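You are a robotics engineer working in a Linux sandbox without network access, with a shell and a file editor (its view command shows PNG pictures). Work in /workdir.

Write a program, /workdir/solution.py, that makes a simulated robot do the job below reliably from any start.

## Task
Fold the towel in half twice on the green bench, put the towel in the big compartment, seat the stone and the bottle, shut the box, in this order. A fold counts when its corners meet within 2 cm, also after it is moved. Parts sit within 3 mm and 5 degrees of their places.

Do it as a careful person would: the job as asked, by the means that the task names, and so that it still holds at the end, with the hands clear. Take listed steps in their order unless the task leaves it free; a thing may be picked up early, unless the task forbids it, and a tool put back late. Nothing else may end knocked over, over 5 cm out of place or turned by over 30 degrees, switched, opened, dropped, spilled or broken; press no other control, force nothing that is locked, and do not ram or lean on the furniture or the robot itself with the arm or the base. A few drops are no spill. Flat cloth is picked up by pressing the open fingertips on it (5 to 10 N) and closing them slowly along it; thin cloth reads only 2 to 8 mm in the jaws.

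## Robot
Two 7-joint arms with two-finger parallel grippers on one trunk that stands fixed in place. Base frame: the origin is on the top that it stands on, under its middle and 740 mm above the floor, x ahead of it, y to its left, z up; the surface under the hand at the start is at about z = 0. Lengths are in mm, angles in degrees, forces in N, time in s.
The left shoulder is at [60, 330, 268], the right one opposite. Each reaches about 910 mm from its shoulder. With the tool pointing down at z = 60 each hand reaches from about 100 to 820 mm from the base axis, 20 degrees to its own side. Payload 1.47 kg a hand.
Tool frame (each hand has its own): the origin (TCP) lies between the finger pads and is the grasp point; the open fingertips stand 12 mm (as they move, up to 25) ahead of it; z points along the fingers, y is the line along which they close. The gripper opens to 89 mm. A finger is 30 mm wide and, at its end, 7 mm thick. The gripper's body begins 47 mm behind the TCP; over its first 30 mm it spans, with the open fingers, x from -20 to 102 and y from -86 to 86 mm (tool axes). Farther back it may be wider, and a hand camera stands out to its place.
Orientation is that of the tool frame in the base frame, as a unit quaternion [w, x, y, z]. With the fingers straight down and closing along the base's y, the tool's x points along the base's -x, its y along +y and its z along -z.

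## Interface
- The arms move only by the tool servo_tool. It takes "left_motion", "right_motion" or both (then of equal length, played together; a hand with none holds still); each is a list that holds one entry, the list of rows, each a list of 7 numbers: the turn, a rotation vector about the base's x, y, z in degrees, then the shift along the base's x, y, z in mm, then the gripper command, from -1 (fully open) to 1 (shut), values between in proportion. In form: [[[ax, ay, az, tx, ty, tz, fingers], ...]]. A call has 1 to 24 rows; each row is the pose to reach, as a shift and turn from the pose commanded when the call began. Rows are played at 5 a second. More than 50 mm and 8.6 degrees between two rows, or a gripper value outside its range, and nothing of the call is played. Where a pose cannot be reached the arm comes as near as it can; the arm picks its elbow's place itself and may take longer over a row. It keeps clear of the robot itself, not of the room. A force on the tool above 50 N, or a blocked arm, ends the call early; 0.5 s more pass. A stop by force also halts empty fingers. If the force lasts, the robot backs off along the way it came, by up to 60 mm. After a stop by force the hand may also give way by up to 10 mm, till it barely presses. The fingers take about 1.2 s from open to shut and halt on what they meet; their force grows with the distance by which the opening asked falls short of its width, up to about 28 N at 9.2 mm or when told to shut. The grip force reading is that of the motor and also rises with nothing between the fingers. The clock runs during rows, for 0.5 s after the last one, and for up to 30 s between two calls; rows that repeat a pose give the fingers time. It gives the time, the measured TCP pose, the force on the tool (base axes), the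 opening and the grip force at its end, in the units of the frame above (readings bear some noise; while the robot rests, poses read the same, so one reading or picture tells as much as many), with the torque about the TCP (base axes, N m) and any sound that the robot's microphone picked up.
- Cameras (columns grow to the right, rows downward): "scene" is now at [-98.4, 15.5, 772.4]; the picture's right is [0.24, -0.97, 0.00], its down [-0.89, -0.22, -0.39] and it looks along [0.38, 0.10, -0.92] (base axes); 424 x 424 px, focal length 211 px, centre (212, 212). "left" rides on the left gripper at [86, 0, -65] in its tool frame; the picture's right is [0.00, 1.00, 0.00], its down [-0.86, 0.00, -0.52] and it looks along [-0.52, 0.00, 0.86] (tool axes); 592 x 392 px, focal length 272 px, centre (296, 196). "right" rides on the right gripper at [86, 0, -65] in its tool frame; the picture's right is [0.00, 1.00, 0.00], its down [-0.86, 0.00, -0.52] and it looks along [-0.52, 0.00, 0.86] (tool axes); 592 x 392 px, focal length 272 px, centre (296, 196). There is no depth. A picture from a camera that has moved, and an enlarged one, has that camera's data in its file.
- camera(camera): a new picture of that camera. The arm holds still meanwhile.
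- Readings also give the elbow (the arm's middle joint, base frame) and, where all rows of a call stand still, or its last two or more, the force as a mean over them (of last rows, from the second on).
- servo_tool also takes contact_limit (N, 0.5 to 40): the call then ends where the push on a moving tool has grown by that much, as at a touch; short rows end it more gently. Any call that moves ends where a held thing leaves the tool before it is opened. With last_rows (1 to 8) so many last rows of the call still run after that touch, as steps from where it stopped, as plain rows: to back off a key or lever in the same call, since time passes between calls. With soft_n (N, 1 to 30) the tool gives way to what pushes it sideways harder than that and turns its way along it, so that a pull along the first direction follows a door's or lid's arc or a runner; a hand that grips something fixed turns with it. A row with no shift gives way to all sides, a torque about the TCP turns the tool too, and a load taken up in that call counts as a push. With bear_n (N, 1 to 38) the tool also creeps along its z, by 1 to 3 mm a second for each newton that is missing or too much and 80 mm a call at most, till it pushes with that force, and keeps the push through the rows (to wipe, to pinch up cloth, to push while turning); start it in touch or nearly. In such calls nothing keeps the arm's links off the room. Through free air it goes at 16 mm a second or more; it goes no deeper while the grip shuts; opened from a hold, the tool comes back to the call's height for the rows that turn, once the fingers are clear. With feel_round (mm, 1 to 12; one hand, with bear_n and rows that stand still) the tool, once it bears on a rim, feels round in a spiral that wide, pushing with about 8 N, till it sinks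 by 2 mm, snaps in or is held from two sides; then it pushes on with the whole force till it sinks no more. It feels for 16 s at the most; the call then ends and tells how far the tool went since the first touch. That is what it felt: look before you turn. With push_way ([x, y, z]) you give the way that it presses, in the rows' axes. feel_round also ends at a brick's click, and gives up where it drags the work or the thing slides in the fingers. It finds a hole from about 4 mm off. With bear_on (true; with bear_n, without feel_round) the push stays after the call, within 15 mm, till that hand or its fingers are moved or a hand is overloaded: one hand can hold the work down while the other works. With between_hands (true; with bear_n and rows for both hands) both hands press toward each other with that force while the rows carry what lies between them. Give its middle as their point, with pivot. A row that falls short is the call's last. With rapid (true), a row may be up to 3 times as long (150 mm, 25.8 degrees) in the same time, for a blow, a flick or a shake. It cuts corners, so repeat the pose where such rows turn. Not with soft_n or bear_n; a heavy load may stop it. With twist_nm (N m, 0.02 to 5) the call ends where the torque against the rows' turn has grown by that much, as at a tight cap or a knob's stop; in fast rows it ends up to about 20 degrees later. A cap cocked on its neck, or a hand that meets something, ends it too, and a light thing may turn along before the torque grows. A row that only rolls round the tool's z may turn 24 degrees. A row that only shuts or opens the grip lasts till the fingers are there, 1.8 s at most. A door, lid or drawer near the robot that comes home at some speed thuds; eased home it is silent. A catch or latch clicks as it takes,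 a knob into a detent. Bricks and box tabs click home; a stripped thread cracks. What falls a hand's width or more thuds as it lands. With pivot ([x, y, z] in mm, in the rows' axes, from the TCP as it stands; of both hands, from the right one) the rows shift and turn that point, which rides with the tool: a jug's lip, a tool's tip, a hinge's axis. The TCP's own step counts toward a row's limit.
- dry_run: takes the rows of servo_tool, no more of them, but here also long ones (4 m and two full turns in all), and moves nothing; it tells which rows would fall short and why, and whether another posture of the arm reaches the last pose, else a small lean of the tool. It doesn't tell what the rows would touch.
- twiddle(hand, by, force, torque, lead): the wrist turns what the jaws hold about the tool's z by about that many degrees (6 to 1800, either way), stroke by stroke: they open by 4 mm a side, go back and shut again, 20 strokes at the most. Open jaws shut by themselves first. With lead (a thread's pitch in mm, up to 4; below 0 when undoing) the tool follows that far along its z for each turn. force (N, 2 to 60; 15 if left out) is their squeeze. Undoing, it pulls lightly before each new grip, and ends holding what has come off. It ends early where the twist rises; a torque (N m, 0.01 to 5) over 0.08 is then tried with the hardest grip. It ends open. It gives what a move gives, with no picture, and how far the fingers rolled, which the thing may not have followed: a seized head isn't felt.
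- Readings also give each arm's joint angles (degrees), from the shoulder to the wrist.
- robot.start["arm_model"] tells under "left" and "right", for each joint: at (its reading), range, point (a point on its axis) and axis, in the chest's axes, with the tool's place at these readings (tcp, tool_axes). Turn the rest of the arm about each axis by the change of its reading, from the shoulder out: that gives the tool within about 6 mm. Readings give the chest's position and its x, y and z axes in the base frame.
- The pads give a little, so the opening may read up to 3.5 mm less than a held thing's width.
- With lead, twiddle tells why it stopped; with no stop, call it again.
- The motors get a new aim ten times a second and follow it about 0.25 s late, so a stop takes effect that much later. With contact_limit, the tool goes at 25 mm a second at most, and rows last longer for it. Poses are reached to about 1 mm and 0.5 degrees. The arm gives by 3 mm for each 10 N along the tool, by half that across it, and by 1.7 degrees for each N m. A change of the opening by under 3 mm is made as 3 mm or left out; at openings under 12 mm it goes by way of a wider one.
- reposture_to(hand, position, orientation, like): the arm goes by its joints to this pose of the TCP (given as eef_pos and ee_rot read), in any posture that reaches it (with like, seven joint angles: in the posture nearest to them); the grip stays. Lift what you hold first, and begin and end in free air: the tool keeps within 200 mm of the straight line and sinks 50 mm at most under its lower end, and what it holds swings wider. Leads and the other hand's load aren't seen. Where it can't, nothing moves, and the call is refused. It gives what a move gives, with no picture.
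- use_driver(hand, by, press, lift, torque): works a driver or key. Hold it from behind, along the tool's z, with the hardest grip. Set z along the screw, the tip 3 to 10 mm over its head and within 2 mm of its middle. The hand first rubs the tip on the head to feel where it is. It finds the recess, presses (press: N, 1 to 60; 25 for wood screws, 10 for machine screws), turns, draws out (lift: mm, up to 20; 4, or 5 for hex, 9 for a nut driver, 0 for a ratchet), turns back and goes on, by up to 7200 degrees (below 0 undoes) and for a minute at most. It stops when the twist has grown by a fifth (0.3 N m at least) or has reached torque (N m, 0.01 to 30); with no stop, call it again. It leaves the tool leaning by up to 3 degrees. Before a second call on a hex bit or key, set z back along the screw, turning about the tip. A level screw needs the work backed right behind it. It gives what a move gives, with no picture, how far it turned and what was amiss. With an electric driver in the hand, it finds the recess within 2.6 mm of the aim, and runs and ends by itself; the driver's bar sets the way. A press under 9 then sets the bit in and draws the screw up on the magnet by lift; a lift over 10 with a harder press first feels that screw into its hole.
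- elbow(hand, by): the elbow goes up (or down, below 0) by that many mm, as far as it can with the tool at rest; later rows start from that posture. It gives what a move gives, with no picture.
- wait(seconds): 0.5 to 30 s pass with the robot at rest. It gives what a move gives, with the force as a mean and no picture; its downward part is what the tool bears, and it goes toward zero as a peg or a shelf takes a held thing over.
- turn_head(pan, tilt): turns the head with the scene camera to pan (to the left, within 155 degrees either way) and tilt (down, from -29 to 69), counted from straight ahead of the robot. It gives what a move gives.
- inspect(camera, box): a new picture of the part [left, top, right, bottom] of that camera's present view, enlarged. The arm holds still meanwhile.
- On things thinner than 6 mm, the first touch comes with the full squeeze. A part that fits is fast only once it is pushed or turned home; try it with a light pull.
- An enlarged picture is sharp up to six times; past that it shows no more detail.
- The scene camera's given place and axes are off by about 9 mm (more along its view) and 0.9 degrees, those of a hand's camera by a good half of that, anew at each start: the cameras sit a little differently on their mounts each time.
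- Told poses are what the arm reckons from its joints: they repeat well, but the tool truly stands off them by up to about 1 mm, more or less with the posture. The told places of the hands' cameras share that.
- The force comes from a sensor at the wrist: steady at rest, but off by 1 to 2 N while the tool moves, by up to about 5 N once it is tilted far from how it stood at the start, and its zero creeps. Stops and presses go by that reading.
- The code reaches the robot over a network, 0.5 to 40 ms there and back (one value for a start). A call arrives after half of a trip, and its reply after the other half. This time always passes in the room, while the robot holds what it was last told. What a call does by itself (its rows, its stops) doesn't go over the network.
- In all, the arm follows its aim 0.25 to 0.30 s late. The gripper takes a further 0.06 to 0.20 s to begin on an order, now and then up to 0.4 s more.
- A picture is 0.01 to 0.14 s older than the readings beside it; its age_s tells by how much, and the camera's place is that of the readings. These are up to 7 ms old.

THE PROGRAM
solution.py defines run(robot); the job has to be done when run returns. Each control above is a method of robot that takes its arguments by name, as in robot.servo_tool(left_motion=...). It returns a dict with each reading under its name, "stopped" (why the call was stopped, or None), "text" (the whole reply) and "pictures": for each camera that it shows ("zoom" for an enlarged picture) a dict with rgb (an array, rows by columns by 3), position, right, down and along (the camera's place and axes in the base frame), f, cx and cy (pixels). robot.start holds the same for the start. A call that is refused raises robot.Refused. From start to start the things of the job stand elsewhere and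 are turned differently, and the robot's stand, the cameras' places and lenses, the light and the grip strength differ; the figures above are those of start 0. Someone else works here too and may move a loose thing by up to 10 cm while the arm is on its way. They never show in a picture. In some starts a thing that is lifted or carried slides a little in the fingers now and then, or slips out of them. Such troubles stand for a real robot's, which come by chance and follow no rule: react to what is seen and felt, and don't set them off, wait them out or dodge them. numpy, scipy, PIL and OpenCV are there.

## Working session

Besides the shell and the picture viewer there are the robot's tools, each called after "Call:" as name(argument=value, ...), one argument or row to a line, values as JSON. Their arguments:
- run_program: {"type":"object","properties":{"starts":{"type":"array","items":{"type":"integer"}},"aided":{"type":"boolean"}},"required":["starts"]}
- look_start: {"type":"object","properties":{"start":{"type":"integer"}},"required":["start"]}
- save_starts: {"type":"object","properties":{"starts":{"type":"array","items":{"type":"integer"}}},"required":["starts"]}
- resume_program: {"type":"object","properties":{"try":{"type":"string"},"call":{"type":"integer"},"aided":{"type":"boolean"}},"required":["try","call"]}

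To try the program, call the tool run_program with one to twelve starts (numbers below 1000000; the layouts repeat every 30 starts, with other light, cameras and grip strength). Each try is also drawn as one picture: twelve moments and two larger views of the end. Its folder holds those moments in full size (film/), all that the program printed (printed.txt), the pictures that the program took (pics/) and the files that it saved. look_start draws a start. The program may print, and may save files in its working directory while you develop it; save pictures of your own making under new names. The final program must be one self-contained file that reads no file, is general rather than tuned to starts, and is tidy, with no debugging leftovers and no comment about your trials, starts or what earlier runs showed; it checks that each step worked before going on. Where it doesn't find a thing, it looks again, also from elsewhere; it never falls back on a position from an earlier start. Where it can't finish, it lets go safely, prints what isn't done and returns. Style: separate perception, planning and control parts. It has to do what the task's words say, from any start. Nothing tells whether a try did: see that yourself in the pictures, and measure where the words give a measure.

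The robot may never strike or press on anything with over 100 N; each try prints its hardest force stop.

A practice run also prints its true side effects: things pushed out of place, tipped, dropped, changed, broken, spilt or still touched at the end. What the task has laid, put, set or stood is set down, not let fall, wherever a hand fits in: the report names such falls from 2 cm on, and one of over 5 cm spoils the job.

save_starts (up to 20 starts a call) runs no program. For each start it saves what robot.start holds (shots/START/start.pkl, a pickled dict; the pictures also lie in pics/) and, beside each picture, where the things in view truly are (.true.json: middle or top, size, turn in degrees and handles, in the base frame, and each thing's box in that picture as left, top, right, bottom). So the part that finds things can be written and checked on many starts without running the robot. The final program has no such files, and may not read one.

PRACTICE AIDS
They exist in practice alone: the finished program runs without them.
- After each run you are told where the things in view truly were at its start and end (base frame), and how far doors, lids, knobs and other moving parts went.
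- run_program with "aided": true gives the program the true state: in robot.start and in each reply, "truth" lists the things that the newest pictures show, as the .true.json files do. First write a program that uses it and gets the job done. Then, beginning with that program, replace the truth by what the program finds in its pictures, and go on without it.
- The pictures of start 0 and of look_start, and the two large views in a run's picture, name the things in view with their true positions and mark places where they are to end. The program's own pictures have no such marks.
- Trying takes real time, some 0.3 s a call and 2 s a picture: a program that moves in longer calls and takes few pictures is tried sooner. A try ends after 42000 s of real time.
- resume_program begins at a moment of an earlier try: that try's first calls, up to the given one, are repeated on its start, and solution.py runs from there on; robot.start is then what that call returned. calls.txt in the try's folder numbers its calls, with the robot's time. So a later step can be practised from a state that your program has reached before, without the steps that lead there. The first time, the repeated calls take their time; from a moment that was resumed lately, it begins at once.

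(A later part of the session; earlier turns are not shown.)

```bash
cd /workdir && python3 dev/fq.py 190; python3 dev/fa.py 190; for r in 188_start3 188_start4 190_start5 190_start18 190_start1 188_start2; do echo == $r; grep -E "PEEK (ran|hang|taken)|SPAN|resting|TOWEL (down|halved|seen halve)|depth" runs/$r/log.txt | tail -11 | cut -d' ' -f3- | cut -c1-150 | sed 's/TOWEL //; s/array//g; s/np.float64//g' | tr '\n' ';'; echo; done; python3 dev/fb.py landed " -1,0,1,2" 190_start{9,12,1,11,19,17}
```

```text
190_17 l+ 30 [-2,6,2] [0.0, -0.17, 8.4] (6.5, 16.1) 32 [[4,-43,24],[8,-58,32]] = 12
190_6 r- 10 [-2,7,1] [0.0, 0.15, 6.7] (6.0, 12.6) 24 [[-2,-53,1],[5,-64,22]] = 12
190_13 r- 12 [0,5,2] [0.0, 0.2, 8.3] (6.7, 9.7) 24 [[-2,-57,1],[7,-64,24]] = 15
190_16 r- 10 [6,1,2] [0.0, -0.16, 9.5] (6.9, 15.5) 34 [[-2,-62,1],[19,-56,34]] = 15
190_3 r- 03 [-4,1,3] [-0.01, 0.38, 9.7] (5.1, 19.9) 27 [[2,-38,6],[3,-61,17]] = 17
190_19 r- 10 [2,4,2] [0.0, -0.31, 8.8] (6.8, 19.6) 26 [[7,-63,6],[15,-63,16]] = 19
190_11 r- 10 [8,1,4] [0.0, -0.1, 7.7] (6.0, 19.9) 22 [[1,-62,5],[9,-58,22]] = 21
190_1 l+ 03 [7,-5,0] [-0.3, 0.35, 7.3] (3.6, 22.1) 29 [[-9,-42,1],[-8,-38,7]] = 31
190_5 r- 12 [-2,7,1] [0.0, 0.32, 8.4] (3.1, 23.1) 31 [[-3,-52,1],[2,-69,18]] = 35
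190_12 r- 12 [-2,2,1] [0.0, -0.07, 8.3] (6.5, 22.4) 28 [[6,-59,14],[10,-65,19]] = 39
190_18 r- 32 [-23,28,6] [0.0, -0.05, 7.1] (3.6, 9.7) 29 [[6,-29,1],[10,-74,6]] = 42
190_9 r- 21 [-2,2,1] [0.0, -0.37, 5.5] (5.8, 12.8) 38 [[1,-38,29],[65,-5,38]] = 49
190_17 l+ 21 [3,-4,8] [0.0, -0.33, 8.2] (9.9, 18.7) 34 [[1,-58,1],[3,-57,18]] = 300
190_11 r- 23 [6,1,2] [0.0, -0.05, 5.9] (10.0, 22.3) 22 [[0,-49,13],[1,-50,22]] = 304
190_1 l+ 03 [9,-7,1] [0.0, 0.3, 6.8] (9.1, 20.0) 29 [[0,-61,1],[-3,-52,2]] = 309
190_1 r- 12 [1,6,2] [-0.46, -0.28, 8.2] (11.2, 17.2) 31 [[-6,-57,1],[8,-61,31]] = 309
190_6 w6.0 B(2,1) rel 6,6,6 -8,2,12 =15 wip 6,5,6 -5,1,9 =12 =12
190_12 w6.5 B(-1,-1) rel -24,22,24 -22,14,45 =51 wip 30,24,9 16,18,7 =39 =39
190_16 w6.9 B(0,-1) rel 6,12,7 -4,0,8 =17 wip 6,12,8 -4,0,9 =15 =15
190_18 w3.6 B(-21,-3) rel -20,-12,14 -8,30,27 =45 wip -21,-14,13 -5,24,16 =42 =42
190_1 w9.1 w11.2 w3.6 B(-6,0) rel -1,1,20 25,13,1 =34 wip 3,-2,8 25,13,1 =31 =31
190_3 w5.1 B(-3,-5) rel 2,4,4 -10,10,20 =25 wip 0,2,4 -8,6,13 =17 =17
190_5 w3.1 B(-22,11) rel 21,8,19 -32,6,41 =60 wip 22,-3,4 12,-6,11 =35 =35
190_9 w5.8 B(1,-3) rel -14,52,4 -30,10,51 =65 wip -11,46,5 -5,6,5 =49 =49
190_11 w10.0 w6.0 B(-3,-5) rel 8,12,18 -8,-2,13 =23 wip 10,12,4 -6,-2,8 =21 =21
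190_13 w6.7 B(5,2) rel 10,7,3 0,3,11 =14 wip 9,8,4 0,4,10 =15 =15
190_17 w9.9 w6.5 B(1,-2) rel 2,7,4 -6,8,10 =13 wip 3,6,4 -8,2,6 =12 =12
190_19 w6.8 B(-3,2) rel 4,9,9 -10,-2,9 =19 wip 5,8,5 -10,-2,8 =19 =19
== 188_start3
seen halve top 10 [[5,146,1],[-19,-151,1],[-16,-152,3],[5,146,4]] 4 299;PEEK hang 3 [-12.9  15.3   0.4];PEEK ran 2 [  6.    0.6 -24.4];SPAN 269.5 [1.  0.5 0.7 1.  0.8 1.3 2.7];resting [(([ -1.8, 175.8]), 92, (0.97)), (([ -15.1, -128.8]), 92, (0.99))];resting top 133 [[-2,174,2],[-14,-129,2],[160,-134,133],[151,148,102]] 218 372;resting [(([ -5.3, 153.5]), 91, (0.99)), (([   4.3, -152.9]), 91, (1.0))];resting top 114 [[-4,151,2],[5,-151,2],[109,-135,114],[94,149,80]] 154 328;down top 35 [[-7,154,4],[4,-151,4],[21,-135,35],[22,151,1]] 39 305;halved top 17 [[-7,155,4],[4,-150,3],[-2,-130,3],[25,152,3]] 32 305;seen halve top 17 [[-7,155,4],[4,-150,3],[-2,-130,3],[25,152,3]] 32 305;
== 188_start4
seen halve top 16 [[-4,150,1],[-5,-149,1],[-12,-152,3],[-23,147,1]] 19 302;PEEK hang 1 [ -5.5   0.2 -17.4];PEEK ran 2 [-11.    0.3 -29.9];SPAN 269.5 [0.4 0.3 0.4 0.4 0.6 1.  2. ];resting [(([ 40.6, 159.1]), 73, (0.29)), (([  57.9, -146.9]), 106, (0.2))];resting top 130 [[-11,-144,1],[148,-148,130],[142,155,130],[-8,158,1]] 205 367;resting [(([-53.1, 155.4]), 75, (0.3)), (([ -40. , -149.6]), 107, (0.2))];resting top 115 [[-66,-147,1],[96,-148,111],[97,154,115],[-49,155,1]] 195 360;down top 32 [[-19,-151,1],[13,-147,24],[15,154,32],[-8,154,1]] 39 308;halved top 16 [[-18,-151,1],[3,-151,5],[-16,147,3],[-34,150,1]] 22 303;seen halve top 16 [[-18,-151,1],[3,-151,5],[-16,147,3],[-34,150,1]] 22 303;
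== 190_start5
PEEK hang 3 [-2.5 -1.   8.6];PEEK ran 2 [-14.8   0.3 -15.9];SPAN 264.5 [0.2 0.3 0.6 1.1 2.4];resting [(([ -2.9, 138.1]), 73, (0.29)), (([  -6.2, -164.2]), 88, (0.95))];resting top 130 [[-3,-163,1],[-11,138,1],[156,151,128],[158,-125,121]] 210 374;resting [(([ -5.3, 152.1]), 91, (0.99)), (([  -1.8, -152.2]), 87, (0.87))];resting top 109 [[1,-150,1],[-6,151,1],[104,150,107],[101,-125,99]] 153 334;down top 21 [[1,-149,1],[-8,145,1],[15,151,19],[17,-125,12]] 31 301;halved top 19 [[6,-152,1],[-27,143,1],[-29,136,2],[15,-130,3]] 24 297;seen halve top 19 [[6,-152,1],[-27,143,1],[-29,136,2],[15,-130,3]] 24 297;
== 190_start18
PEEK hang 2 [ 1.5 -0.4 -3.8];PEEK hang 2 [ 2.4  0.  -2.9];PEEK ran 1 [-34.5  -7.2 -26.9];SPAN 264.5 [-0.3 -0.2  0.4  0.6  0.9];resting [(([ -7.9, 125.6]), 95, (0.89)), (([ -12.1, -180.3]), 82, (0.95))];resting top 137 [[-6,-176,10],[152,-171,135],[160,132,127],[-7,125,1]] 209 369;resting [(([  3.7, 153.7]), 93, (0.96)), (([  -2.3, -152.9]), 88, (0.99))];resting top 116 [[2,-150,9],[100,-171,114],[103,132,106],[4,152,1]] 146 356;down top 32 [[-3,-150,9],[8,-171,28],[15,132,18],[2,150,1]] 30 322;halved top 19 [[-1,-153,5],[6,-173,1],[-47,121,7],[-24,149,1]] 37 324;seen halve top 19 [[-1,-153,5],[6,-173,1],[-47,121,7],[-24,149,1]] 37 324;
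== 190_start1
PEEK ran 3 [  0.1  -1.3 -14.1];SPAN 267.0 [-0.2 -0.2  0.1  0.2  0.5  1.2];resting [(([-18.9, 136.8]), 91, (0.98)), None];resting top 131 [[150,-109,113],[8,-137,1],[-17,136,1],[161,138,128]] 219 339;resting [(([-15.9, 138.1]), 91, (0.99)), (([  16.8, -167.5]), 127, (0.12))];resting top 131 [[150,-109,113],[8,-137,1],[-14,137,1],[161,138,128]] 216 339;resting [(([ -0.4, 153.5]), 91, (0.99)), (([ -31. , -117.8]), 127, (0.13))];resting top 109 [[97,-108,91],[-5,-122,1],[1,153,1],[104,138,107]] 149 302;down top 23 [[15,-109,3],[-5,-122,1],[0,153,1],[15,138,20]] 29 275;halved top 21 [[-1,-110,2],[-17,-122,2],[-28,150,1],[-20,133,4]] 20 273;seen halve top 21 [[-1,-110,2],[-17,-122,2],[-28,150,1],[-20,133,4]] 20 273;
== 188_start2
seen halve top 14 [[-29,-147,4],[-32,-146,1],[7,152,1],[6,152,3]] 4 302;PEEK hang 0 [  5.4  -0.3 -19.8];PEEK ran 1 [-10.3  -0.3 -29.1];SPAN 262.0 [-0.1  0.1  0.4  1.2];resting [(([ 53.3, 136.8]), 80, (0.28)), (([  52.8, -167.2]), 103, (0.22))];resting top 137 [[142,-143,137],[141,145,125],[-12,133,11],[7,-165,1]] 193 360;resting [(([-39.9, 148.5]), 73, (0.28)), (([ -54.3, -149.6]), 103, (0.22))];resting top 121 [[93,-143,121],[100,147,111],[-59,150,11],[-46,-150,1]] 187 348;down top 35 [[9,-142,35],[20,146,32],[-16,150,11],[-3,-148,1]] 41 299;halved top 19 [[-4,-152,9],[-20,140,3],[-36,145,11],[-7,-154,1]] 18 300;seen halve top 19 [[-4,-152,9],[-20,140,3],[-36,145,11],[-7,-154,1]] 18 300;
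```

View /workdir/dev/m.png

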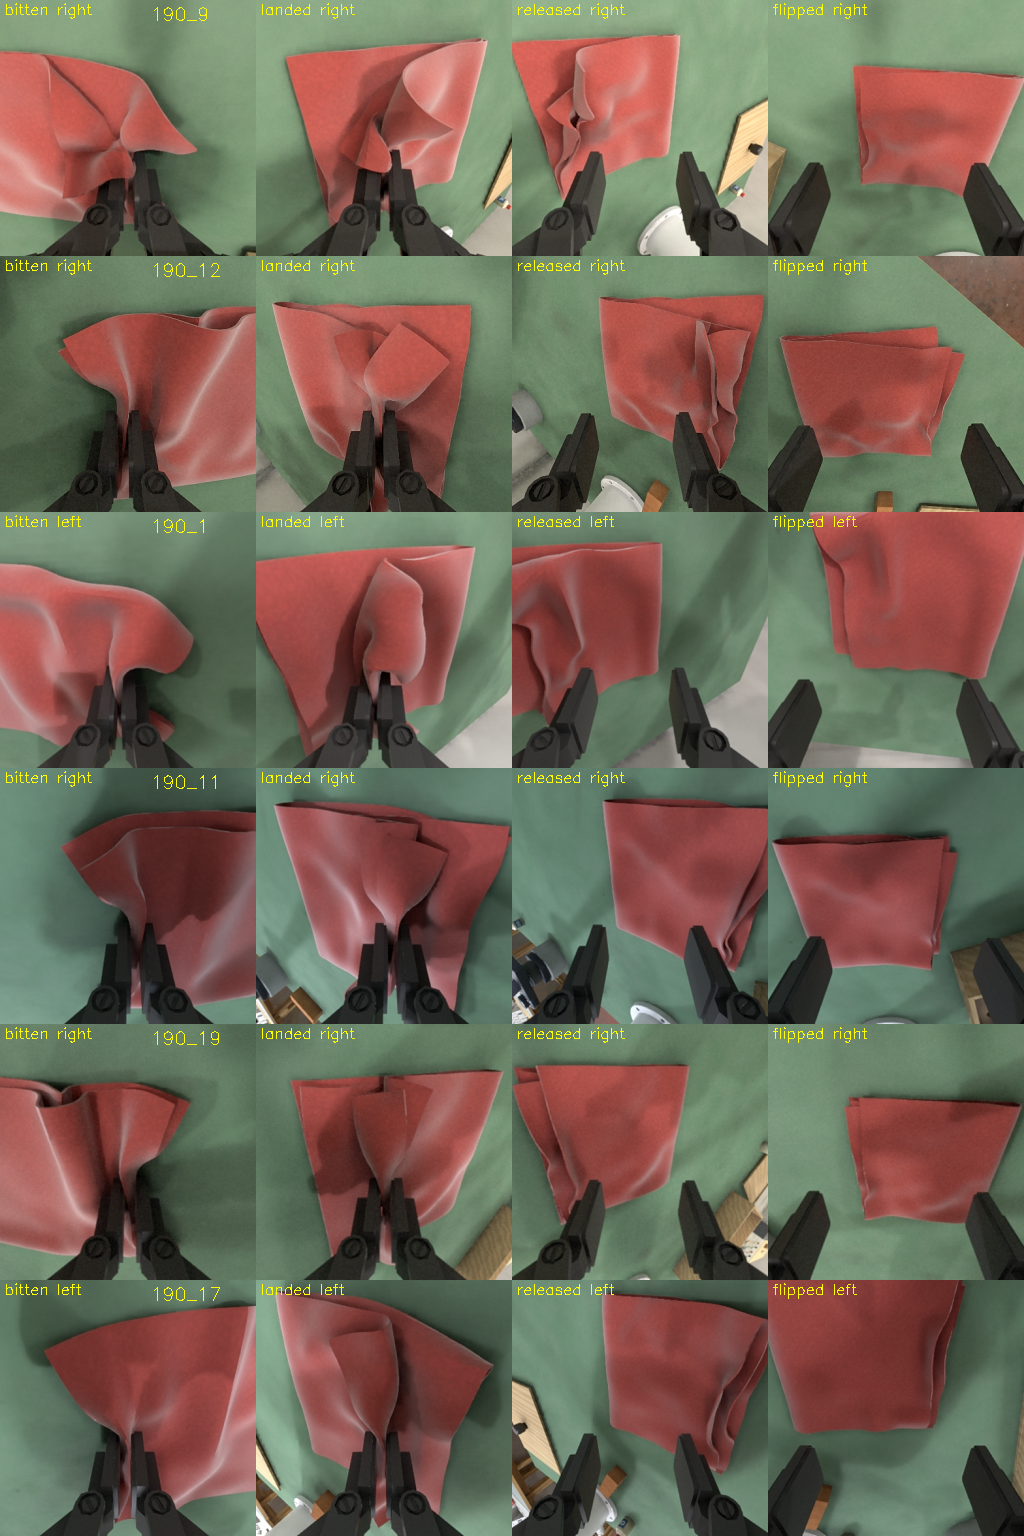

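```bash
cd /workdir && cat dev/fp.py | head -30; python3 dev/fp.py 190 188 2>&1 | cut -c1-200; for s in 19 12 9; do grep -B3 -m3 "out of reach" runs/190_start$s/log.txt | cut -c1-420 | tail -6; done; grep -B1 -A1 "no hand gets" runs/190_start17/log.txt | cut -c1-300 | tail -3
```

```text
import sys,glob,re,pickle,numpy as np
sys.path.insert(0,'/workdir/dev'); from lib import *
np.set_printoptions(precision=0,suppress=True,linewidth=200)
for d in sorted(sum([glob.glob(f'/workdir/runs/{r}_start*') for r in sys.argv[1:]],[])):
    on=False; o=[]
    for l in open(d+'/log.txt'):
        m=re.search(r'\[(\d+) .*TOWEL (\w+).*?(\[\[.*\]\]) (\d+) (\d+)',l)
        if m and m[2]=='seen' and not on: c0=int(m[1])
        if 'COURSE' in l:
            on="'flip'" in l; hand=re.search(r"hand='(\w+)'",l)[1]; js=re.search("side=(-?1)",l)[1]; side=-1 if 'offsets=(-' in l else 1
            if on:
                o.append(f'{hand[0]}{js:>2} {side:>2}')
                def get(c):
                    v=pickle.load(open(f'{d}/v{c:03d}.pkl','rb')); p,a,w=v['tool'][hand]
                    return np.array([t for t in v['truth'] if t['name']=='towel'][0]['own_corners']),p+tip_length(w)*a[:,2],a
        if on and m and m[2]=='bitten':
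            K0=get(c0)[0]; K,tip,a=get(int(m[1])); i=np.argsort(norm(K0-tip)); A,B=K0[i[:2]].mean(0),K0[i[2:]].mean(0); x=unit((B-A)*[1,1,0]); y=np.cross(UP,x)*side; M=np.array([x,y,UP]).T
            o.append(f'bite {(tip-A*[1,1,0])@M} far {((K-K0)[i[2:]].mean(0)@M)[:2]}')
        if on and m and m[2]=='landed':
            K,tip,a=get(int(m[1])); B=K[i[2:]].mean(0)*[1,1,0]; o.append(f'land {(tip-B)@M} tilt {np.degrees(np.arcsin(a[:,2]@M[:,:2]))}')
        if on and m and m[2]=='wiped':
            K=get(int(m[1]))[0]; o.append(f'res {((K[i[:2]].mean(0)-K[i[2:]].mean(0))@M)[:2]} ={m[5]}'); on=False
    print(d.split('/')[-1].replace('start',''),*o)
188_0 l-1  1 bite [47. 75.  2.] far [ 4. -0.] land [-37.  73.  16.] tilt [-35.  -0.] res [-3.  4.] =15
188_10 r-1  1 bite [43. 75.  2.] far [-1.  0.] land [-39.  73.  17.] tilt [-35.   0.] res [-7. -2.] =12
188_12 r-1  1 bite [41. 77.  2.] far [1. 0.] land [-39.  74.  17.] tilt [-35.   0.] res [-4. 14.] =32
188_14 r-1  1 bite [41. 75.  2.] far [1. 0.] land [-40.  74.  17.] tilt [-35.   0.] res [-3.  2.] =11
188_15 r-1  1 bite [44. 70.  2.] far [ 0. -0.] land [-39.  72.  17.] tilt [-35.  -0.] res [-7.  3.] =16
188_16 r-1  1 bite [45. 74.  2.] far [-1. -0.] land [-39.  69.  17.] tilt [-35.   1.] res [-6. 11.] =28
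188_2 r 1 -1 bite [45. 77.  2.] far [1. 1.] land [-38.  74.  17.] tilt [-35.   1.] res [2. 5.] =14
188_3 r-1  1 bite [44. 76.  2.] far [0. 0.] land [-37.  73.  16.] tilt [-35.   0.] res [-76. -13.] =160
188_4 r-1  1 bite [45. 67.  1.] far [ 0. -0.] land [-40.  69.  17.] tilt [-35.  -0.] res [-5.  4.] =20
188_6 r-1  1 bite [44. 73.  2.] far [1. 0.] land [-39.  69.  19.] tilt [-34.   0.] res [-69.  -4.] =169 r 1 -1 bite [43. 73.  1.] far [-0.  1.] land [-35.  70.  16.] tilt [-35.   1.] res [-3. -1.] =11
188_7 l-1  1 bite [47. 75.  1.] far [-0.  0.] land [-40.  71.  17.] tilt [-35.   0.] res [-86.  -4.] =176
188_8 r 1 -1 bite [46. 76.  2.] far [-1.  1.] land [-41.  73.  17.] tilt [-35.   0.] res [4. 7.] =19
190_1 l-1 -1 bite [41. 73.  2.] far [0. 1.] r-1  1 bite [44. 76.  1.] far [2. 8.] l-1 -1 bite [56. 78.  2.] far [1. 7.] land [-54.  72.  18.] tilt [-35.   0.] res [14.  5.] =31
190_11 r-1  1 bite [44. 74.  2.] far [0. 0.] r 1 -1 bite [44. 74.  2.] far [-1.  9.] land [-45.  68.  16.] tilt [-35.  -1.] res [1. 6.] =21
190_12 r 1 -1 bite [46. 74.  3.] far [-0.  0.] land [-38.  75.  17.] tilt [-35.   0.] res [23. 21.] =39
190_13 r-1  1 bite [48. 75.  1.] far [ 5. -0.] land [-37.  74.  17.] tilt [-35.   1.] res [4. 5.] =15
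190_16 r 1 -1 bite [45. 74.  2.] far [1. 0.] land [-38.  74.  16.] tilt [-34.  -0.] res [1. 6.] =15
190_17 l-1 -1 bite [44. 73.  1.] far [-2.  0.] l 1  1 bite [48. 72.  1.] far [-3. -0.] land [-43.  68.  17.] tilt [-35.  -0.] res [-3.  4.] =12
190_18 r-1  1 bite [38. 65.  2.] far [-0.  1.] land [-37.  72.  18.] tilt [-35.  -1.] res [-13.   5.] =42
190_19 r-1  1 bite [47. 76.  1.] far [-4.  0.] land [-36.  72.  16.] tilt [-35.   0.] res [-2.  3.] =19
190_3 r-1  1 bite [42. 76.  2.] far [0. 0.] land [-35.  73.  17.] tilt [-35.   0.] res [-4.  4.] =17
190_5 r-1  1 bite [43. 73.  2.] far [1. 0.] land [-25.  68.  17.] tilt [-35.   1.] res [17. -4.] =35
190_6 r-1  1 bite [43. 74.  2.] far [ 1. -0.] land [-40.  73.  19.] tilt [-35.  -0.] res [0. 3.] =12
190_9 r-1  1 bite [46. 74.  2.] far [0. 0.] land [-41.  72.  18.] tilt [-35.   1.] res [-8. 26.] =49
[135 214s] resting [(array([ -0.1, 152. ]), 91, np.float64(0.99)), (array([  -0.5, -150.8]), 87, np.float64(0.93))]
[135 214s] TOWEL resting top 119 [[2,-149,1],[-2,151,1],[107,145,119],[101,-152,113]] 160 340
[139 217s] TOWEL down top 38 [[-1,-151,1],[-1,150,1],[23,145,38],[12,-152,25]] 44 303
[142 220s] TEXT left hand out of reach, approached as far as the arm can: row 2 (row 2: the arm would meet the robot's body; short by 13.0 mm and 0.0 degrees)
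[143 221s] TEXT left hand out of reach, approached as far as the arm can: row 1 (row 1: the arm would meet the robot's body; short by 24.0 mm and 0.0 degrees)
[144 222s] TEXT left hand out of reach, approached as far as the arm can: row 1 (row 1: the arm would meet the robot's body; short by 36.0 mm and 0.0 degrees)
[323 492s] TOWEL bitten top 43 [[-66,118,1],[-48,127,5],[-40,146,8],[-67,118,3]] 21 39
[323 492s] bitten [(4.3, 3.3)]
[342 522s] TOWEL seen spread top 38 [[123,-5,1],[77,112,12],[146,36,3],[165,-114,4]] 103 243
[348 530s] TEXT right hand out of reach, approached as far as the arm can: row 1 (row 1: the arm would meet the robot's body; short by 5.0 mm and 0.0 degrees)
[348 531s] TROUBLE out of reach
[355 535s] TEXT right hand out of reach, approached as far as the arm can: row 1 (row 1: the arm would meet the robot's body; short by 5.0 mm and 0.0 degrees)
[103 169s] COURSE Stroke(kind='spread', offsets=(0.0,), width=150.0, length=325.0) (Jaw(hand='left', side=-1, lean=0.0),) 126.93 [[126.0, -50.0, -67.0]] [110. -66. -30.]
[114 193s] TOWEL bitten top 34 [[-25,-55,20],[159,24,27],[267,126,1],[54,118,1]] 151 344
[114 193s] bitten [(3.8, 2.9)]
[119 206s] TEXT left hand out of reach, approached as far as the arm can: row 10 (row 10: the arm would meet the robot's body; short by 5.0 mm and 0.0 degrees)
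[120 208s] TEXT left hand out of reach, approached as far as the arm can: row 1 (row 1: the arm would meet the robot's body; short by 16.0 mm and 0.0 degrees)
[121 209s] TEXT left hand out of reach, approached as far as the arm can: row 1 (row 1: the arm would meet the robot's body; short by 29.0 mm and 1.0 degrees)
[59 78s] TROUBLE no hand gets at the stone
[60 78s] TROUBLE no hand gets at the stone
[60 78s] COURSE Stroke(kind='spread', offsets=(0.0,), width=150.0, length=325.0) (Jaw(hand='right', side=1, lean=0.0),) 110.46 [[268.0, 209.0, -144.0]] [242.  88.   0.]
```

```bash
cd /workdir && grep -E "COURSE|HALVE|TEXT|TROUBLE" runs/190_start19/log.txt | head -14 | cut -c1-260; sed -n '/^\[342 /,/^\[395/p' runs/190_start12/log.txt | cut -c1-200 | head; grep -E "^(14[0-4]) " runs/190_start19/calls.txt | cut -c1-300;  grep -E "^(34[3-9]) " runs/190_start12/calls.txt | cut -c1-200; cat src/i_parts.py src/f_route.py
```

```text
[70 118s] COURSE Stroke(kind='pinch', offsets=(-3.0,), width=0.0, length=300.0) (Jaw(hand='right', side=1, lean=0.0),) 4.26 [[384.0, -125.0, -73.0]] [418. -88. 225.]
[119 195s] HALVE (Jaw(hand='right', side=-1, lean=10.0), Jaw(hand='left', side=1, lean=50.0)) [418. -88. 225.] 10.18
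[142 220s] TEXT left hand out of reach, approached as far as the arm can: row 2 (row 2: the arm would meet the robot's body; short by 13.0 mm and 0.0 degrees)
[143 221s] TEXT left hand out of reach, approached as far as the arm can: row 1 (row 1: the arm would meet the robot's body; short by 24.0 mm and 0.0 degrees)
[144 222s] TEXT left hand out of reach, approached as far as the arm can: row 1 (row 1: the arm would meet the robot's body; short by 36.0 mm and 0.0 degrees)
[144 223s] TROUBLE out of reach
[146 225s] TEXT left hand out of reach, approached as far as the arm can: row 1 (row 1: the arm would meet the robot's body; short by 17.0 mm and 0.0 degrees)
[147 226s] TEXT left hand out of reach, approached as far as the arm can: row 1 (row 1: the arm would meet the robot's body; short by 34.0 mm and 0.0 degrees)
[147 227s] TROUBLE out of reach
[148 227s] TEXT left hand out of reach, approached as far as the arm can: row 1 (row 1: the arm would meet the robot's body; short by 39.0 mm and 0.0 degrees)
[148 228s] TROUBLE out of reach
[150 229s] TEXT left hand out of reach, approached as far as the arm can: row 2 (row 2: the arm would meet the robot's body; short by 39.0 mm and 0.0 degrees)
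[150 231s] TROUBLE out of reach
[151 231s] TEXT left hand out of reach, approached as far as the arm can: row 1 (row 1: the arm would meet the robot's body; short by 12.0 mm and 5.0 degrees)
[342 522s] TOWEL seen spread top 38 [[123,-5,1],[77,112,12],[146,36,3],[165,-114,4]] 103 243
[348 530s] TEXT right hand out of reach, approached as far as the arm can: row 1 (row 1: the arm would meet the robot's body; short by 5.0 mm and 0.0 degrees)
[348 531s] TROUBLE out of reach
[355 535s] TEXT right hand out of reach, approached as far as the arm can: row 1 (row 1: the arm would meet the robot's body; short by 5.0 mm and 0.0 degrees)
[355 536s] TROUBLE out of reach
[362 540s] TEXT right hand out of reach, approached as far as the arm can: row 1 (row 1: the arm would meet the robot's body; short by 3.0 mm and 0.0 degrees)
[362 540s] TROUBLE out of reach
[369 544s] TEXT right hand out of reach, approached as far as the arm can: row 1 (row 1: the arm would meet the robot's body; short by 5.0 mm and 0.0 degrees)
[369 545s] TROUBLE out of reach
[376 549s] TEXT right hand out of reach, approached as far as the arm can: row 1 (row 1: the arm would meet the robot's body; short by 5.0 mm and 0.0 degrees)
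140 219.1 s servo_tool
141 220.5 s servo_tool
142 221.4 s servo_tool
143 222.2 s servo_tool
144 222.9 s servo_tool
343 527.9 s reposture_to
344 527.9 s camera
345 528.8 s servo_tool
346 529.9 s reposture_to
347 529.9 s camera
348 530.8 s servo_tool
349 531.6 s servo_tool


class Packer:
    """Handles the stone, the bottle and the lid."""

    def __init__(self, place):
        self.place, self.arms, self.eyes = place, place.arms, place.eyes
        self.hand = self.name = self.hold = self.width = self.first_fit = None

    @property
    def held(self):
        return Thing(self.name, self.arms.pose(self.hand).then(self.hold))

    @property
    def holding(self):
        return self.name is not None and -4.0 < self.arms.width(self.hand) - self.width < 3.0

    def _check_grip(self):
        if not self.holding:
            raise Trouble(f"the {self.name} is not in the fingers")

    def _approach(self, name, plan):
        """Takes a hand over a thing till a look from there bears out where it is. Returns the carry."""
        place = self.place
        for _ in range(4):
            before = place.things[name]
            carry = plan(before)
            if carry is None:
                raise Trouble(f"no hand gets at the {name}")
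            place.rest(other(carry.hand))
            place.rise(carry.hand)
            self.arms.grip({carry.hand: min(carry.width + FINGER_ROOM, FULL_OPENING)})
            place.travel(carry.hand, before.pose.then(carry.grip).shifted(HOVER[name] * UP))
            if before.floor > 0:
                return carry
            if not place.recognise(self.eyes.look(carry.hand), before):
                place.measure(name)
            elif norm(place.things[name].centre - before.centre) < 8 and (
                    abs(wrap(place.things[name].yaw - before.yaw)) < 8 or name == "bottle" and before.upright):
                if name == "bottle" and before.upright:
                    place.things[name].pose.axes = before.pose.axes
                return carry
        raise Trouble(f"the {name} is not seen clearly from above")

    def _take(self, name, plan):
        """Takes a thing as `plan(thing)` says and brings it over its goal, which is returned."""
        arms, carry = self.arms, self._approach(name, plan)
        hand, thing = carry.hand, self.place.things[name]
        arms.settle(hand, thing.pose.then(carry.grip).shifted(42.0 * UP))
        arms.shift(hand, -42.0 * UP, step=6.0, contact_limit=6.0)
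        if arms.pose(hand).point[2] - thing.pose.then(carry.grip).point[2] > 8.0:
            raise Trouble(f"the fingers met something beside the {name}")
        self.hand, self.name, self.width = hand, name, carry.width
        self.hold = carry.grip.inverse()
        arms.grip({hand: 0.0})
        self.hold.point[[0, 2]] = arms.pose(hand).inward(thing.pose.point)[[0, 2]]
        self._check_grip()
        self.first_fit = fit_held(self.eyes.look(hand), arms.pose(hand), self.held)
        arms.shift(hand, HOVER[name] * UP, step=20.0)
        self._check_grip()
        self.place.travel(hand, carry.goal.then(carry.grip).shifted(HOVER[name] * UP), self.held)
        return carry.goal

    def _look_at_hold(self):
        """Takes into account how the thing has slid in the fingers. Returns the picture."""
        self._check_grip()
        view, tool = self.eyes.look(self.hand), self.arms.pose(self.hand)
        slide = fit_held(view, tool, self.held, self.first_fit) - self.first_fit
        across_view = np.cross(slide[:3], unit(tool.inward(view.pose.point) - self.hold.point))
        if norm(across_view) > 0.7 or norm(slide[:3]) > 3.0 or norm(slide[3:]) > (0.6 if self.name == "lid" else 2.5):
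            note("SLID", slide)
            self.hold = slid(self.hold, slide)
        return view

    def _height_over(self, goal):
        self._check_grip()
        return self.held.pose.point[2] - goal.point[2]

    def _poise(self, goal, height):
        self.arms.settle(self.hand, goal.then(self.hold.inverse()).shifted(height * UP))

    def _lower(self, goal, beyond=6.0):
        """Brings the thing straight down towards `goal` till it touches."""
        self.arms.shift(self.hand, -(self._height_over(goal) + beyond) * UP, step=3.0, contact_limit=4.0)

    def _aim_at_pocket(self, goal):
        """Looks at the box from where the hand is. Returns the goal, moved as the box is seen to lie, or None."""
        known, view = self.place.things["box"], self._look_at_hold()
        box = known if self.name == "lid" else fit_pocket(view, known, self.held)
        if box is None:
            return None
        note("box again", box.centre - known.centre, box.yaw - known.yaw)
        self.place.things["box"] = box
        return box.pose.then(known.pose.inverse().then(goal))

    def _press_home(self, goal):
        """Feels for the seat if the thing bears on its rim, and presses it all the way down."""
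        arms, hand = self.arms, self.hand
        rim = (HULLS["box"][:, 2].max() if self.name == "lid" else INSERT_TOP) - goal.point[2]
        for pushes_left in (2, 1, 0):
            height = self._height_over(goal)
            note("high", height, arms.force(hand), self.held.pose.point - goal.point)
            if height < (1.0 if pushes_left else 2.5):
                return
            if height > rim + 2.5 or not pushes_left:
                raise Trouble(f"the {self.name} does not go into its place")
            way = {"feel_round": 4.0} if height > rim - 3.0 and pushes_left == 2 else {"soft_n": 1.5}
            arms.play({hand: [arms.aim[hand]] * 8}, bear_n=10.0, push_way=[0.0, 0.0, -1.0], **way)

    def _let_go(self):
        arms, hand, thing = self.arms, self.hand, self.held
        rest = standing if thing.upright or thing.name != "bottle" else lying
        self.place.things[self.name] = Thing(self.name, rest(thing.centre, thing.yaw, max(thing.floor, 0.0) * self.holding))
        self.name = None
        arms.grip({hand: min(arms.width(hand) + 9.0, FULL_OPENING)})
        arms.shift(hand, np.clip(190.0 - arms.aim[hand].point[2], 1.0, HOVER[thing.name]) * UP, step=30.0)

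    def _set_down(self, goal):
        self._look_at_hold()
        self._poise(goal, 36.0)
        self._lower(goal, 15.0)
        self._let_go()

    def free_hand(self):
        """After a mishap: sets down on a free spot what is still held, or else notes where it was lost."""
        place, arms, hand = self.place, self.arms, self.hand
        for _ in range(3):
            if not self.holding:
                break
            try:
                arms.shift(hand, max(HOVER[self.name] + 10 - self.held.floor, 1.0) * UP, step=20.0)
                grip = self.hold.inverse()
                carries = (best_goal(self.name, hand, grip, self.width, goals, costs, place.room)
                           for goals, costs in handy_poses(self.held, place.things["box"], place.room))
                goal = next((carry.goal for carry in carries if carry), place.things[self.name].pose)
                place.travel(hand, goal.then(grip).shifted(HOVER[self.name] * UP), self.held)
                self._set_down(goal)
            except Trouble:
                continue
        if self.holding:
            self._lower(standing(self.held.centre, 0.0))
        if self.name:
            self._let_go()

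    def _sits(self, name):
        """Whether a look from above shows the thing in its seat."""
        box = self.place.things["box"]
        seat = Thing(name, seat_poses(name, box)[0])
        view = self.place.look_at(at_height(box.centre, 40.0))
        if name == "lid":
            lid, support = fit_thing([view], "shut box", (*box.centre, box.yaw))
            return support > 0.8 and looks_right(view, Thing(name, lid.pose.at(seat.floor)))
        if self.place.recognise(view, box):
            seat = Thing(name, seat_poses(name, self.place.things["box"])[0])
        top = HULLS[name][HULLS[name][:, 2] == HULLS[name][:, 2].max()]
        shares = [share_of(view, "stone" if name == "stone" else "towel", seat.pose.outward(top * [part, part, 1])) for part in (0.3, 0.6)]
        return min(shares) > 0.7

    def put_aside(self, name, plan):
        """Moves a thing to the spot that `plan(thing)` finds for it."""
        try:
            self._set_down(self._take(name, plan))
        finally:
            self.free_hand()

    def seat(self, name):
        """One try at taking a thing from where it lies into its place in the box."""
        place = self.place

        def to_seat(thing):
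            return plan_seating(thing, place.things["box"], place.room)

        for _ in range(3):
            if to_seat(place.measure(name)):
                break
            self.put_aside(name, lambda thing: plan_relay(thing, place.things["box"], place.room))
        place.measure("box")
        try:
            goal = self._aim_at_pocket(self._take(name, to_seat))
            if goal is None:
                raise Trouble("the box is not where it was")
            self._poise(goal, 36.0)
            goal = self._aim_at_pocket(goal) or goal
            self._poise(goal, 20.0)
            self._lower(goal)
            self._press_home(goal)
            self._let_go()
        finally:
            self.free_hand()
        if not self._sits(name):
            raise Trouble(f"the {name} is not seen in its place")


@dataclass
class Room:
    """What the arms have to keep clear of: walls as (point, inward normal), named prisms, refused (hand, joints)."""
    bench: Rect
    walls: list
    prisms: dict
    refused: list = field(default_factory=list)

    def without(self, *names):
        return replace(self, prisms={name: prism for name, prism in self.prisms.items() if name not in names})

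    def with_open_box(self):
        """The same room with the four walls of the box in place of its whole body."""
        if "box" not in self.prisms:
            return self
        box = self.prisms["box"]
        length, width = box.size
        sides = [((end * (length - BOX_WALL) / 2, 0), (BOX_WALL, width)) for end in (-1, 1)]
        sides += [((0, end * (width - BOX_WALL) / 2), (length, BOX_WALL)) for end in (-1, 1)]
        walls = {index: Rect(box.outward(middle), box.yaw, size, box.height) for index, (middle, size) in enumerate(sides)}
        return replace(self, prisms={**self.without("box").prisms, **walls})

    def clearance(self, points):
        """How far points on the bench lie from its edge and from all that stands on it."""
        return np.min([-self.bench.distance(points)] + [prism.distance(points) for prism in [*self.prisms.values(), *FEET]], 0)


def posture_gap(hand, joints, room, other_joints, opening=FULL_OPENING, load=None):
    """Least distance of a travelling arm from everything; `load` has points of a held thing, in tool axes."""
    tool = arm_chain(hand, joints)[2]
    prisms = [*room.prisms.values(), *FEET, disc((0, 0), 2000.0, HULLS["box"][:, 2].max())]
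    gaps = [room_gap(hand, joints, room.walls), things_gap(tool, gripper_points(opening), prisms),
            arms_gap({hand: joints, other(hand): other_joints})]
    if load is not None:
        walls = [Rect(point - 500 * normal, heading(normal), (1000, 4000), 2000.0) for point, normal in room.walls]
        gaps.append(things_gap(tool, load, prisms + walls + [disc((-30, 0), 50, 500)]))
        points = tool.point[..., None, :] + load[::2] @ np.swapaxes(tool.axes, -1, -2)
        for arm, posture, last in ((hand, joints, 3), (other(hand), other_joints, 6)):
            distances = norm(points[..., None, :] - arm_spheres(arm, posture)[..., None, SPHERE_JOINTS <= last, :])
            gaps.append((distances - SPHERE_RADII[SPHERE_JOINTS <= last]).min((-1, -2)))
    return np.min(gaps, axis=0)


def posture_margin(hand, joints, room, opening=FULL_OPENING):
    """How far a posture is from those that the robot cannot or will not take beside the resting other arm."""
    spheres = arm_spheres(hand, joints)[..., WRIST_SPHERES, :]
    margins = [3 * (joint_slack(joints) - 3), reach_slack(joints), room_gap(hand, joints, room.walls) - 13,
               things_gap(arm_chain(hand, joints)[2], gripper_points(opening), FEET[2:4]) - 21,
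               arms_gap({hand: joints, other(hand): resting_posture(other(hand))}) - 32, 3 * (joints[..., 5] - 6)]
    for prism in [*room.prisms.values(), disc((0, 0), 2000.0)]:
        gaps = np.maximum(prism.distance(spheres), spheres[..., 2] - prism.height) - SPHERE_RADII[WRIST_SPHERES]
        margins.append(3 * gaps.min(-1))
    margins += [3 * (np.abs(joints - posture).max(-1) - 12) for arm, posture in room.refused if arm == hand]
    return np.nan_to_num(np.min(margins, axis=0), nan=-99.0)


def tucked_posture(hand, swing, radius, height, wrist):
    point = at_height(SHOULDER[hand][:2] + radius * direction(swing), height)
    joints = upright_posture(hand, Pose(point, tool_axes(swing + 180)))
    joints[[0, 6]] = swing, wrist
    return joints


def leg_is_plain(hand, postures):
    """Whether the tool stays so near its straight line that the arm takes this leg as it is."""
    points = arm_chain(hand, postures)[2].point
    line = points[-1] - points[0]
    along = ((points - points[0]) @ line / max(line @ line, 1.0)).clip(0, 1)[:, None]
    sag = min(points[0, 2], points[-1, 2]) - points[:, 2].min()
    return norm(points - points[0] - along * line).max() < 160.0 and sag < 35.0


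def find_route(hand, start, goal, gap_of, room):
    """Postures to pass on the way to `goal` so that `gap_of` stays wide, or None."""
    wanted = min(35.0, gap_of(start) - 3.0, gap_of(goal) - 3.0)
    routes = [[]]
    for parts in ([0.5], [0.0], [1.0], [0.0, 1.0], [0.25, 0.75], [0.0, 0.5, 1.0], [0.0, 0.33, 0.67, 1.0]):
        for radius, height in itertools.product((430, 340, 260, 210), (180, 300, 420)):
            between = [start + (goal - start) * part for part in parts]
            routes.append([tucked_posture(hand, joints[0], radius, height, joints[6]) for joints in between])
    routes = [[start, *route, goal] for route in routes]
    best, best_gap = None, min(8.0, wanted)
    for route in sorted(routes, key=lambda route: (np.abs(np.diff(route, axis=0)).max(1) + 35).sum()):
        legs = [np.linspace(a, b, int(np.abs(b - a)[:6].max() / 3 + abs(b[6] - a[6]) / 12) + 3)
                for a, b in zip(route, route[1:])]
        gap = gap_of(np.concatenate(legs)).min()
        if gap > best_gap - 1e-6 and all(leg_is_plain(hand, leg) for leg in legs) and all(
                posture_margin(hand, posture, room) > 0 for posture in route[1:-1]):
            best, best_gap = route[1:], gap
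            if gap >= wanted:
                break
    return best


def resting_posture(hand):
    side = 1 if hand == "left" else -1
    return tucked_posture(hand, side * 55.0, 320.0, 260.0, 0.0)
```

```bash
cd /workdir && python3 - <<'E'
import sys; sys.path.insert(0,'/workdir/dev'); from ed import *
sub('/workdir/dev/tail.py',"note('TEXT', l)","note('TEXT', l.replace('approached as far as the arm can: ', ''), *[np.array(out[h + '_joint angles']) * JOINT_SIGNS[h] for h in HANDS if 'reach' in l])")
E
cat > /tmp/t9.py <<'E'
import sys,glob,re,pickle,numpy as np
sys.path.insert(0,'/workdir/dev'); from lib import *
np.set_printoptions(precision=0,suppress=True,linewidth=200)
def selfgap(h,j):
    s=arm_spheres(h,j); a=SPHERE_JOINTS<=1; b=np.arange(22)>=9
    g=norm(s[a][:,None]-s[b])-SPHERE_RADII[a][:,None]-SPHERE_RADII[b]; return g.min(),np.unravel_index(g.argmin(),g.shape)
for d,cs,h in (('190_start19',range(138,165),'left'),('190_start12',range(345,349),'right'),('190_start9',range(114,128),'left')):
    for c in cs:
        try: v=pickle.load(open(f'/workdir/runs/{d}/v{c:03d}.pkl','rb'))
        except OSError: continue
        p,a,w=v['tool'][h]; j=upright_posture(h,Pose(p,a)); o=upright_posture(other(h),Pose(*v['tool'][other(h)][:2]))
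        print(d,c,p,a[:,2]*100,j,selfgap(h,j),room_gap(h,j,[]).round(),arms_gap({h:j,other(h):o}).round())
E
python3 /tmp/t9.py; sed -n '/^\[151 /,/^\[175/p' runs/190_start19/log.txt | cut -c1-200 | head -12; grep -c . runs/190_start19/log.txt; sed -n '/^def looking_posture/,/^$/p' src/g_parts.py; ls runs/190_start19/film | head -20
```

```text
190_start19 138 [314.  25.  34.] [ 37. -71. -60.] [-36.  37.  -0. 165.  22. -73. -15.] (np.float64(55.51016063490454), (np.int64(2), np.int64(0))) 60.0 161.0
190_start19 139 [314.  25.  34.] [ 37. -71. -60.] [-36.  37.  -0. 165.  22. -73. -15.] (np.float64(55.51016063490454), (np.int64(2), np.int64(0))) 60.0 161.0
190_start19 162 [244. 592. 260.] [   1.    0. -100.] [ 55. -31.   0. 140.  -0.  71.   0.] (np.float64(136.39576343881356), (np.int64(2), np.int64(0))) 167.0 330.0
190_start12 347 [ 185. -357.  118.] [-22.  53. -82.] [ -41.  -36.   -0.  169.   15.   80. -160.] (np.float64(21.446316446958434), (np.int64(0), np.int64(9))) 42.0 325.0
190_start9 114 [128. -55.  27.] [   3.   -8. -100.] [-80.   7.  -0. 150.   3.  18.  74.] (np.float64(106.6629267155262), (np.int64(2), np.int64(0))) 46.0 158.0
[151 231s] TEXT left hand out of reach, approached as far as the arm can: row 1 (row 1: the arm would meet the robot's body; short by 12.0 mm and 5.0 degrees)
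[152 231s] TEXT left hand out of reach, approached as far as the arm can: row 1 (row 1: the arm would meet the robot's body; short by 24.0 mm and 9.0 degrees)
[153 232s] TEXT left hand out of reach, approached as far as the arm can: row 1 (row 1: the arm would meet the robot's body; short by 24.0 mm and 9.0 degrees)
[153 233s] TROUBLE out of reach
[154 233s] TEXT left hand out of reach, approached as far as the arm can: row 1 (row 1: the arm would meet the robot's body; short by 39.0 mm and 0.0 degrees)
[154 234s] TROUBLE out of reach
[155 234s] TEXT left hand out of reach, approached as far as the arm can: row 1 (row 1: the arm would meet the robot's body; short by 13.0 mm and 5.0 degrees)
[156 234s] TEXT left hand out of reach, approached as far as the arm can: row 1 (row 1: the arm would meet the robot's body; short by 23.0 mm and 9.0 degrees)
[157 235s] TEXT left hand out of reach, approached as far as the arm can: row 1 (row 1: the arm would meet the robot's body; short by 23.0 mm and 9.0 degrees)
[157 236s] TROUBLE out of reach
[173 256s] TOWEL seen  top 15 [[321,32,1],[528,-186,1],[527,-177,3],[312,36,5]] 11 310
[187 284s] SLID [ 0.4 -0.   3.6 -0.5  0.2  0.4]
105
def looking_posture(hand, target, distance, room, joints, avoid=None):
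    """The posture nearest to `joints` in which the hand's camera looks at `target`, well away from the point `avoid`."""
    yaws, pitches = np.array(list(itertools.product(range(0, 360, 15), (22, 36, 8, -10)))).T
    axes = tool_axes(yaws, pitches)
    cameras = target - axes @ (distance * unit([-0.34, 0, 0.94]))
    postures = upright_posture(hand, Pose(cameras - axes @ [86.0, 0, -65.0], axes))
    margins = np.minimum(posture_gap(hand, postures, room, resting_posture(other(hand))) - 15, posture_margin(hand, postures, room) - 4)
    costs = (np.abs(postures - joints) @ [1, 1, 0, 1, 0.5, 0.5, 0.4]) + 6 * np.abs(pitches - 22)
    if avoid is not None:
        costs = costs + 15 * (0.45 * distance - norm(cameras - avoid)).clip(0)
    return postures[np.argmin(np.where(margins > 0, costs, np.inf))] if margins.max() > 0 else None

00_0s.png
01_36s.png
02_50s.png
03_104s.png
04_134s.png
05_192s.png
06_229s.png
07_312s.png
08_375s.png
09_515s.png
10_604s.png
11_687s.png
```

```bash
cd /workdir && grep -E "COURSE Stroke\(kind='stow" runs/190_start6/log.txt | cut -c100-250; awk '/COURSE Stroke\(kind=.stow/{on=1} on' runs/190_start13/log.txt | grep -vE "COURSE|felt|FELT|PROBE|BARE" | cut -d' ' -f3- | cut -c1-130 | tr '\n' ';' | sed 's/TOWEL //g'; echo; grep -h HALVE runs/188_start{4,2}/log.txt | cut -c90-; python3 - <<'E'
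import cv2,glob,re,numpy as np
def F(r): return sorted(glob.glob(f'/workdir/runs/{r}/f[0-9]*_*.png'),key=lambda f:int(re.search(r'/f(\d+)_',f)[1]))
ims=[]
for r in ('188_start4','188_start2'): ims+=[f for f in F(r) if f.endswith('_lay.png')][-2:]
ims+=F('190_start13')[-4:]; ims+=[f for f in F('190_start6') if 'felt' in f][:1]+[f for f in F('190_start5') if 'felt' in f][:1]
I=[cv2.imread(f) for f in ims]; cv2.imwrite('/workdir/dev/m.png',np.vstack([np.hstack(I[:5]),np.hstack(I[5:])]))
E
```

```text
', side=1, lean=0.0),) 8.76 [[477.0, -52.0, 245.0]] [274.8  79.4 197.9]
tips top 21 [[11,2,1],[8,-2,10],[-1,-5,4],[5,1,2]] 9 15;level 0.0 -0.35 8.9;bitten top 53 [[9,52,3],[37,63,53],[15,54,21],[12,58,19]] 17 58;bitten [(6.3, 16.9)];carried top 253 [[-16,66,210],[51,41,239],[-12,58,227],[-15,64,226]] 16 76;loosed top 37 [[16,4,7],[1,1,19],[3,-7,7],[4,-1,7]] 12 19;tips top 31 [[43,3,7],[1,-4,15],[-3,-9,8],[2,-2,7]] 8 48;end top 31 [[352,-406,7],[365,-361,10],[361,-357,8],[365,-363,7]] 6 50;
.0)) [ 440. -330.  180.] 13.18
.0)) [ 440. -264.  165.] 6.2
.0)) [ 418. -286.  180.] 8.43
.0)) [ 396. -220.  165.] 22.58
```

View /workdir/dev/m.png

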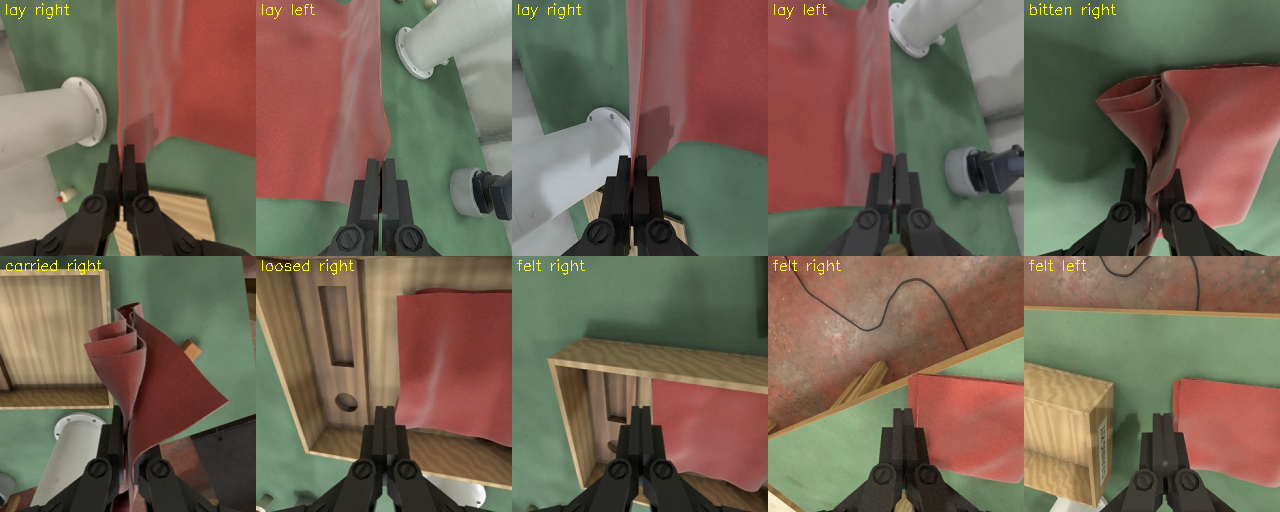

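```bash
cd /workdir && cat > /tmp/t10.py <<'E'
import sys,glob,re,pickle,numpy as np
sys.path.insert(0,'/workdir/dev'); from lib import *
ims=[]
for d in ('188_start4','188_start2'):
    d='/workdir/runs/'+d; c=[int(l[1:].split()[0]) for l in open(d+'/log.txt') if '] resting' in l][-2]
    S=pickle.load(open(sorted(glob.glob(d+'/s[0-9]*.pkl'))[-1],'rb')); bench=Rect(**S['bench'])
    for k in (c-1,c):
        v=pickle.load(open(f'{d}/v{k:03d}.pkl','rb')); V=View(v['pic'],v['mount']); T=Towel([V],bench); im=np.ascontiguousarray(v['pic']['rgb'][...,::-1]).astype(np.uint8)
        for p,f in zip(V.project(at_height(T.outline,1.5)),T.free): cv2.circle(im,tuple(int(x) for x in p),1,(0,255,255) if f else (255,0,0),-1)
        for q in T.corners: p=V.project(at_height(q.point,1.5)); cv2.putText(im,f'{q.merit:.2f}',(int(p[0]),int(p[1])),0,.5,(255,255,255))
        ims.append(im)
cv2.imwrite('/workdir/dev/m.png',np.vstack([np.hstack(ims[:2]),np.hstack(ims[2:])]))
E
python3 /tmp/t10.py
```

```text
(no output)
```

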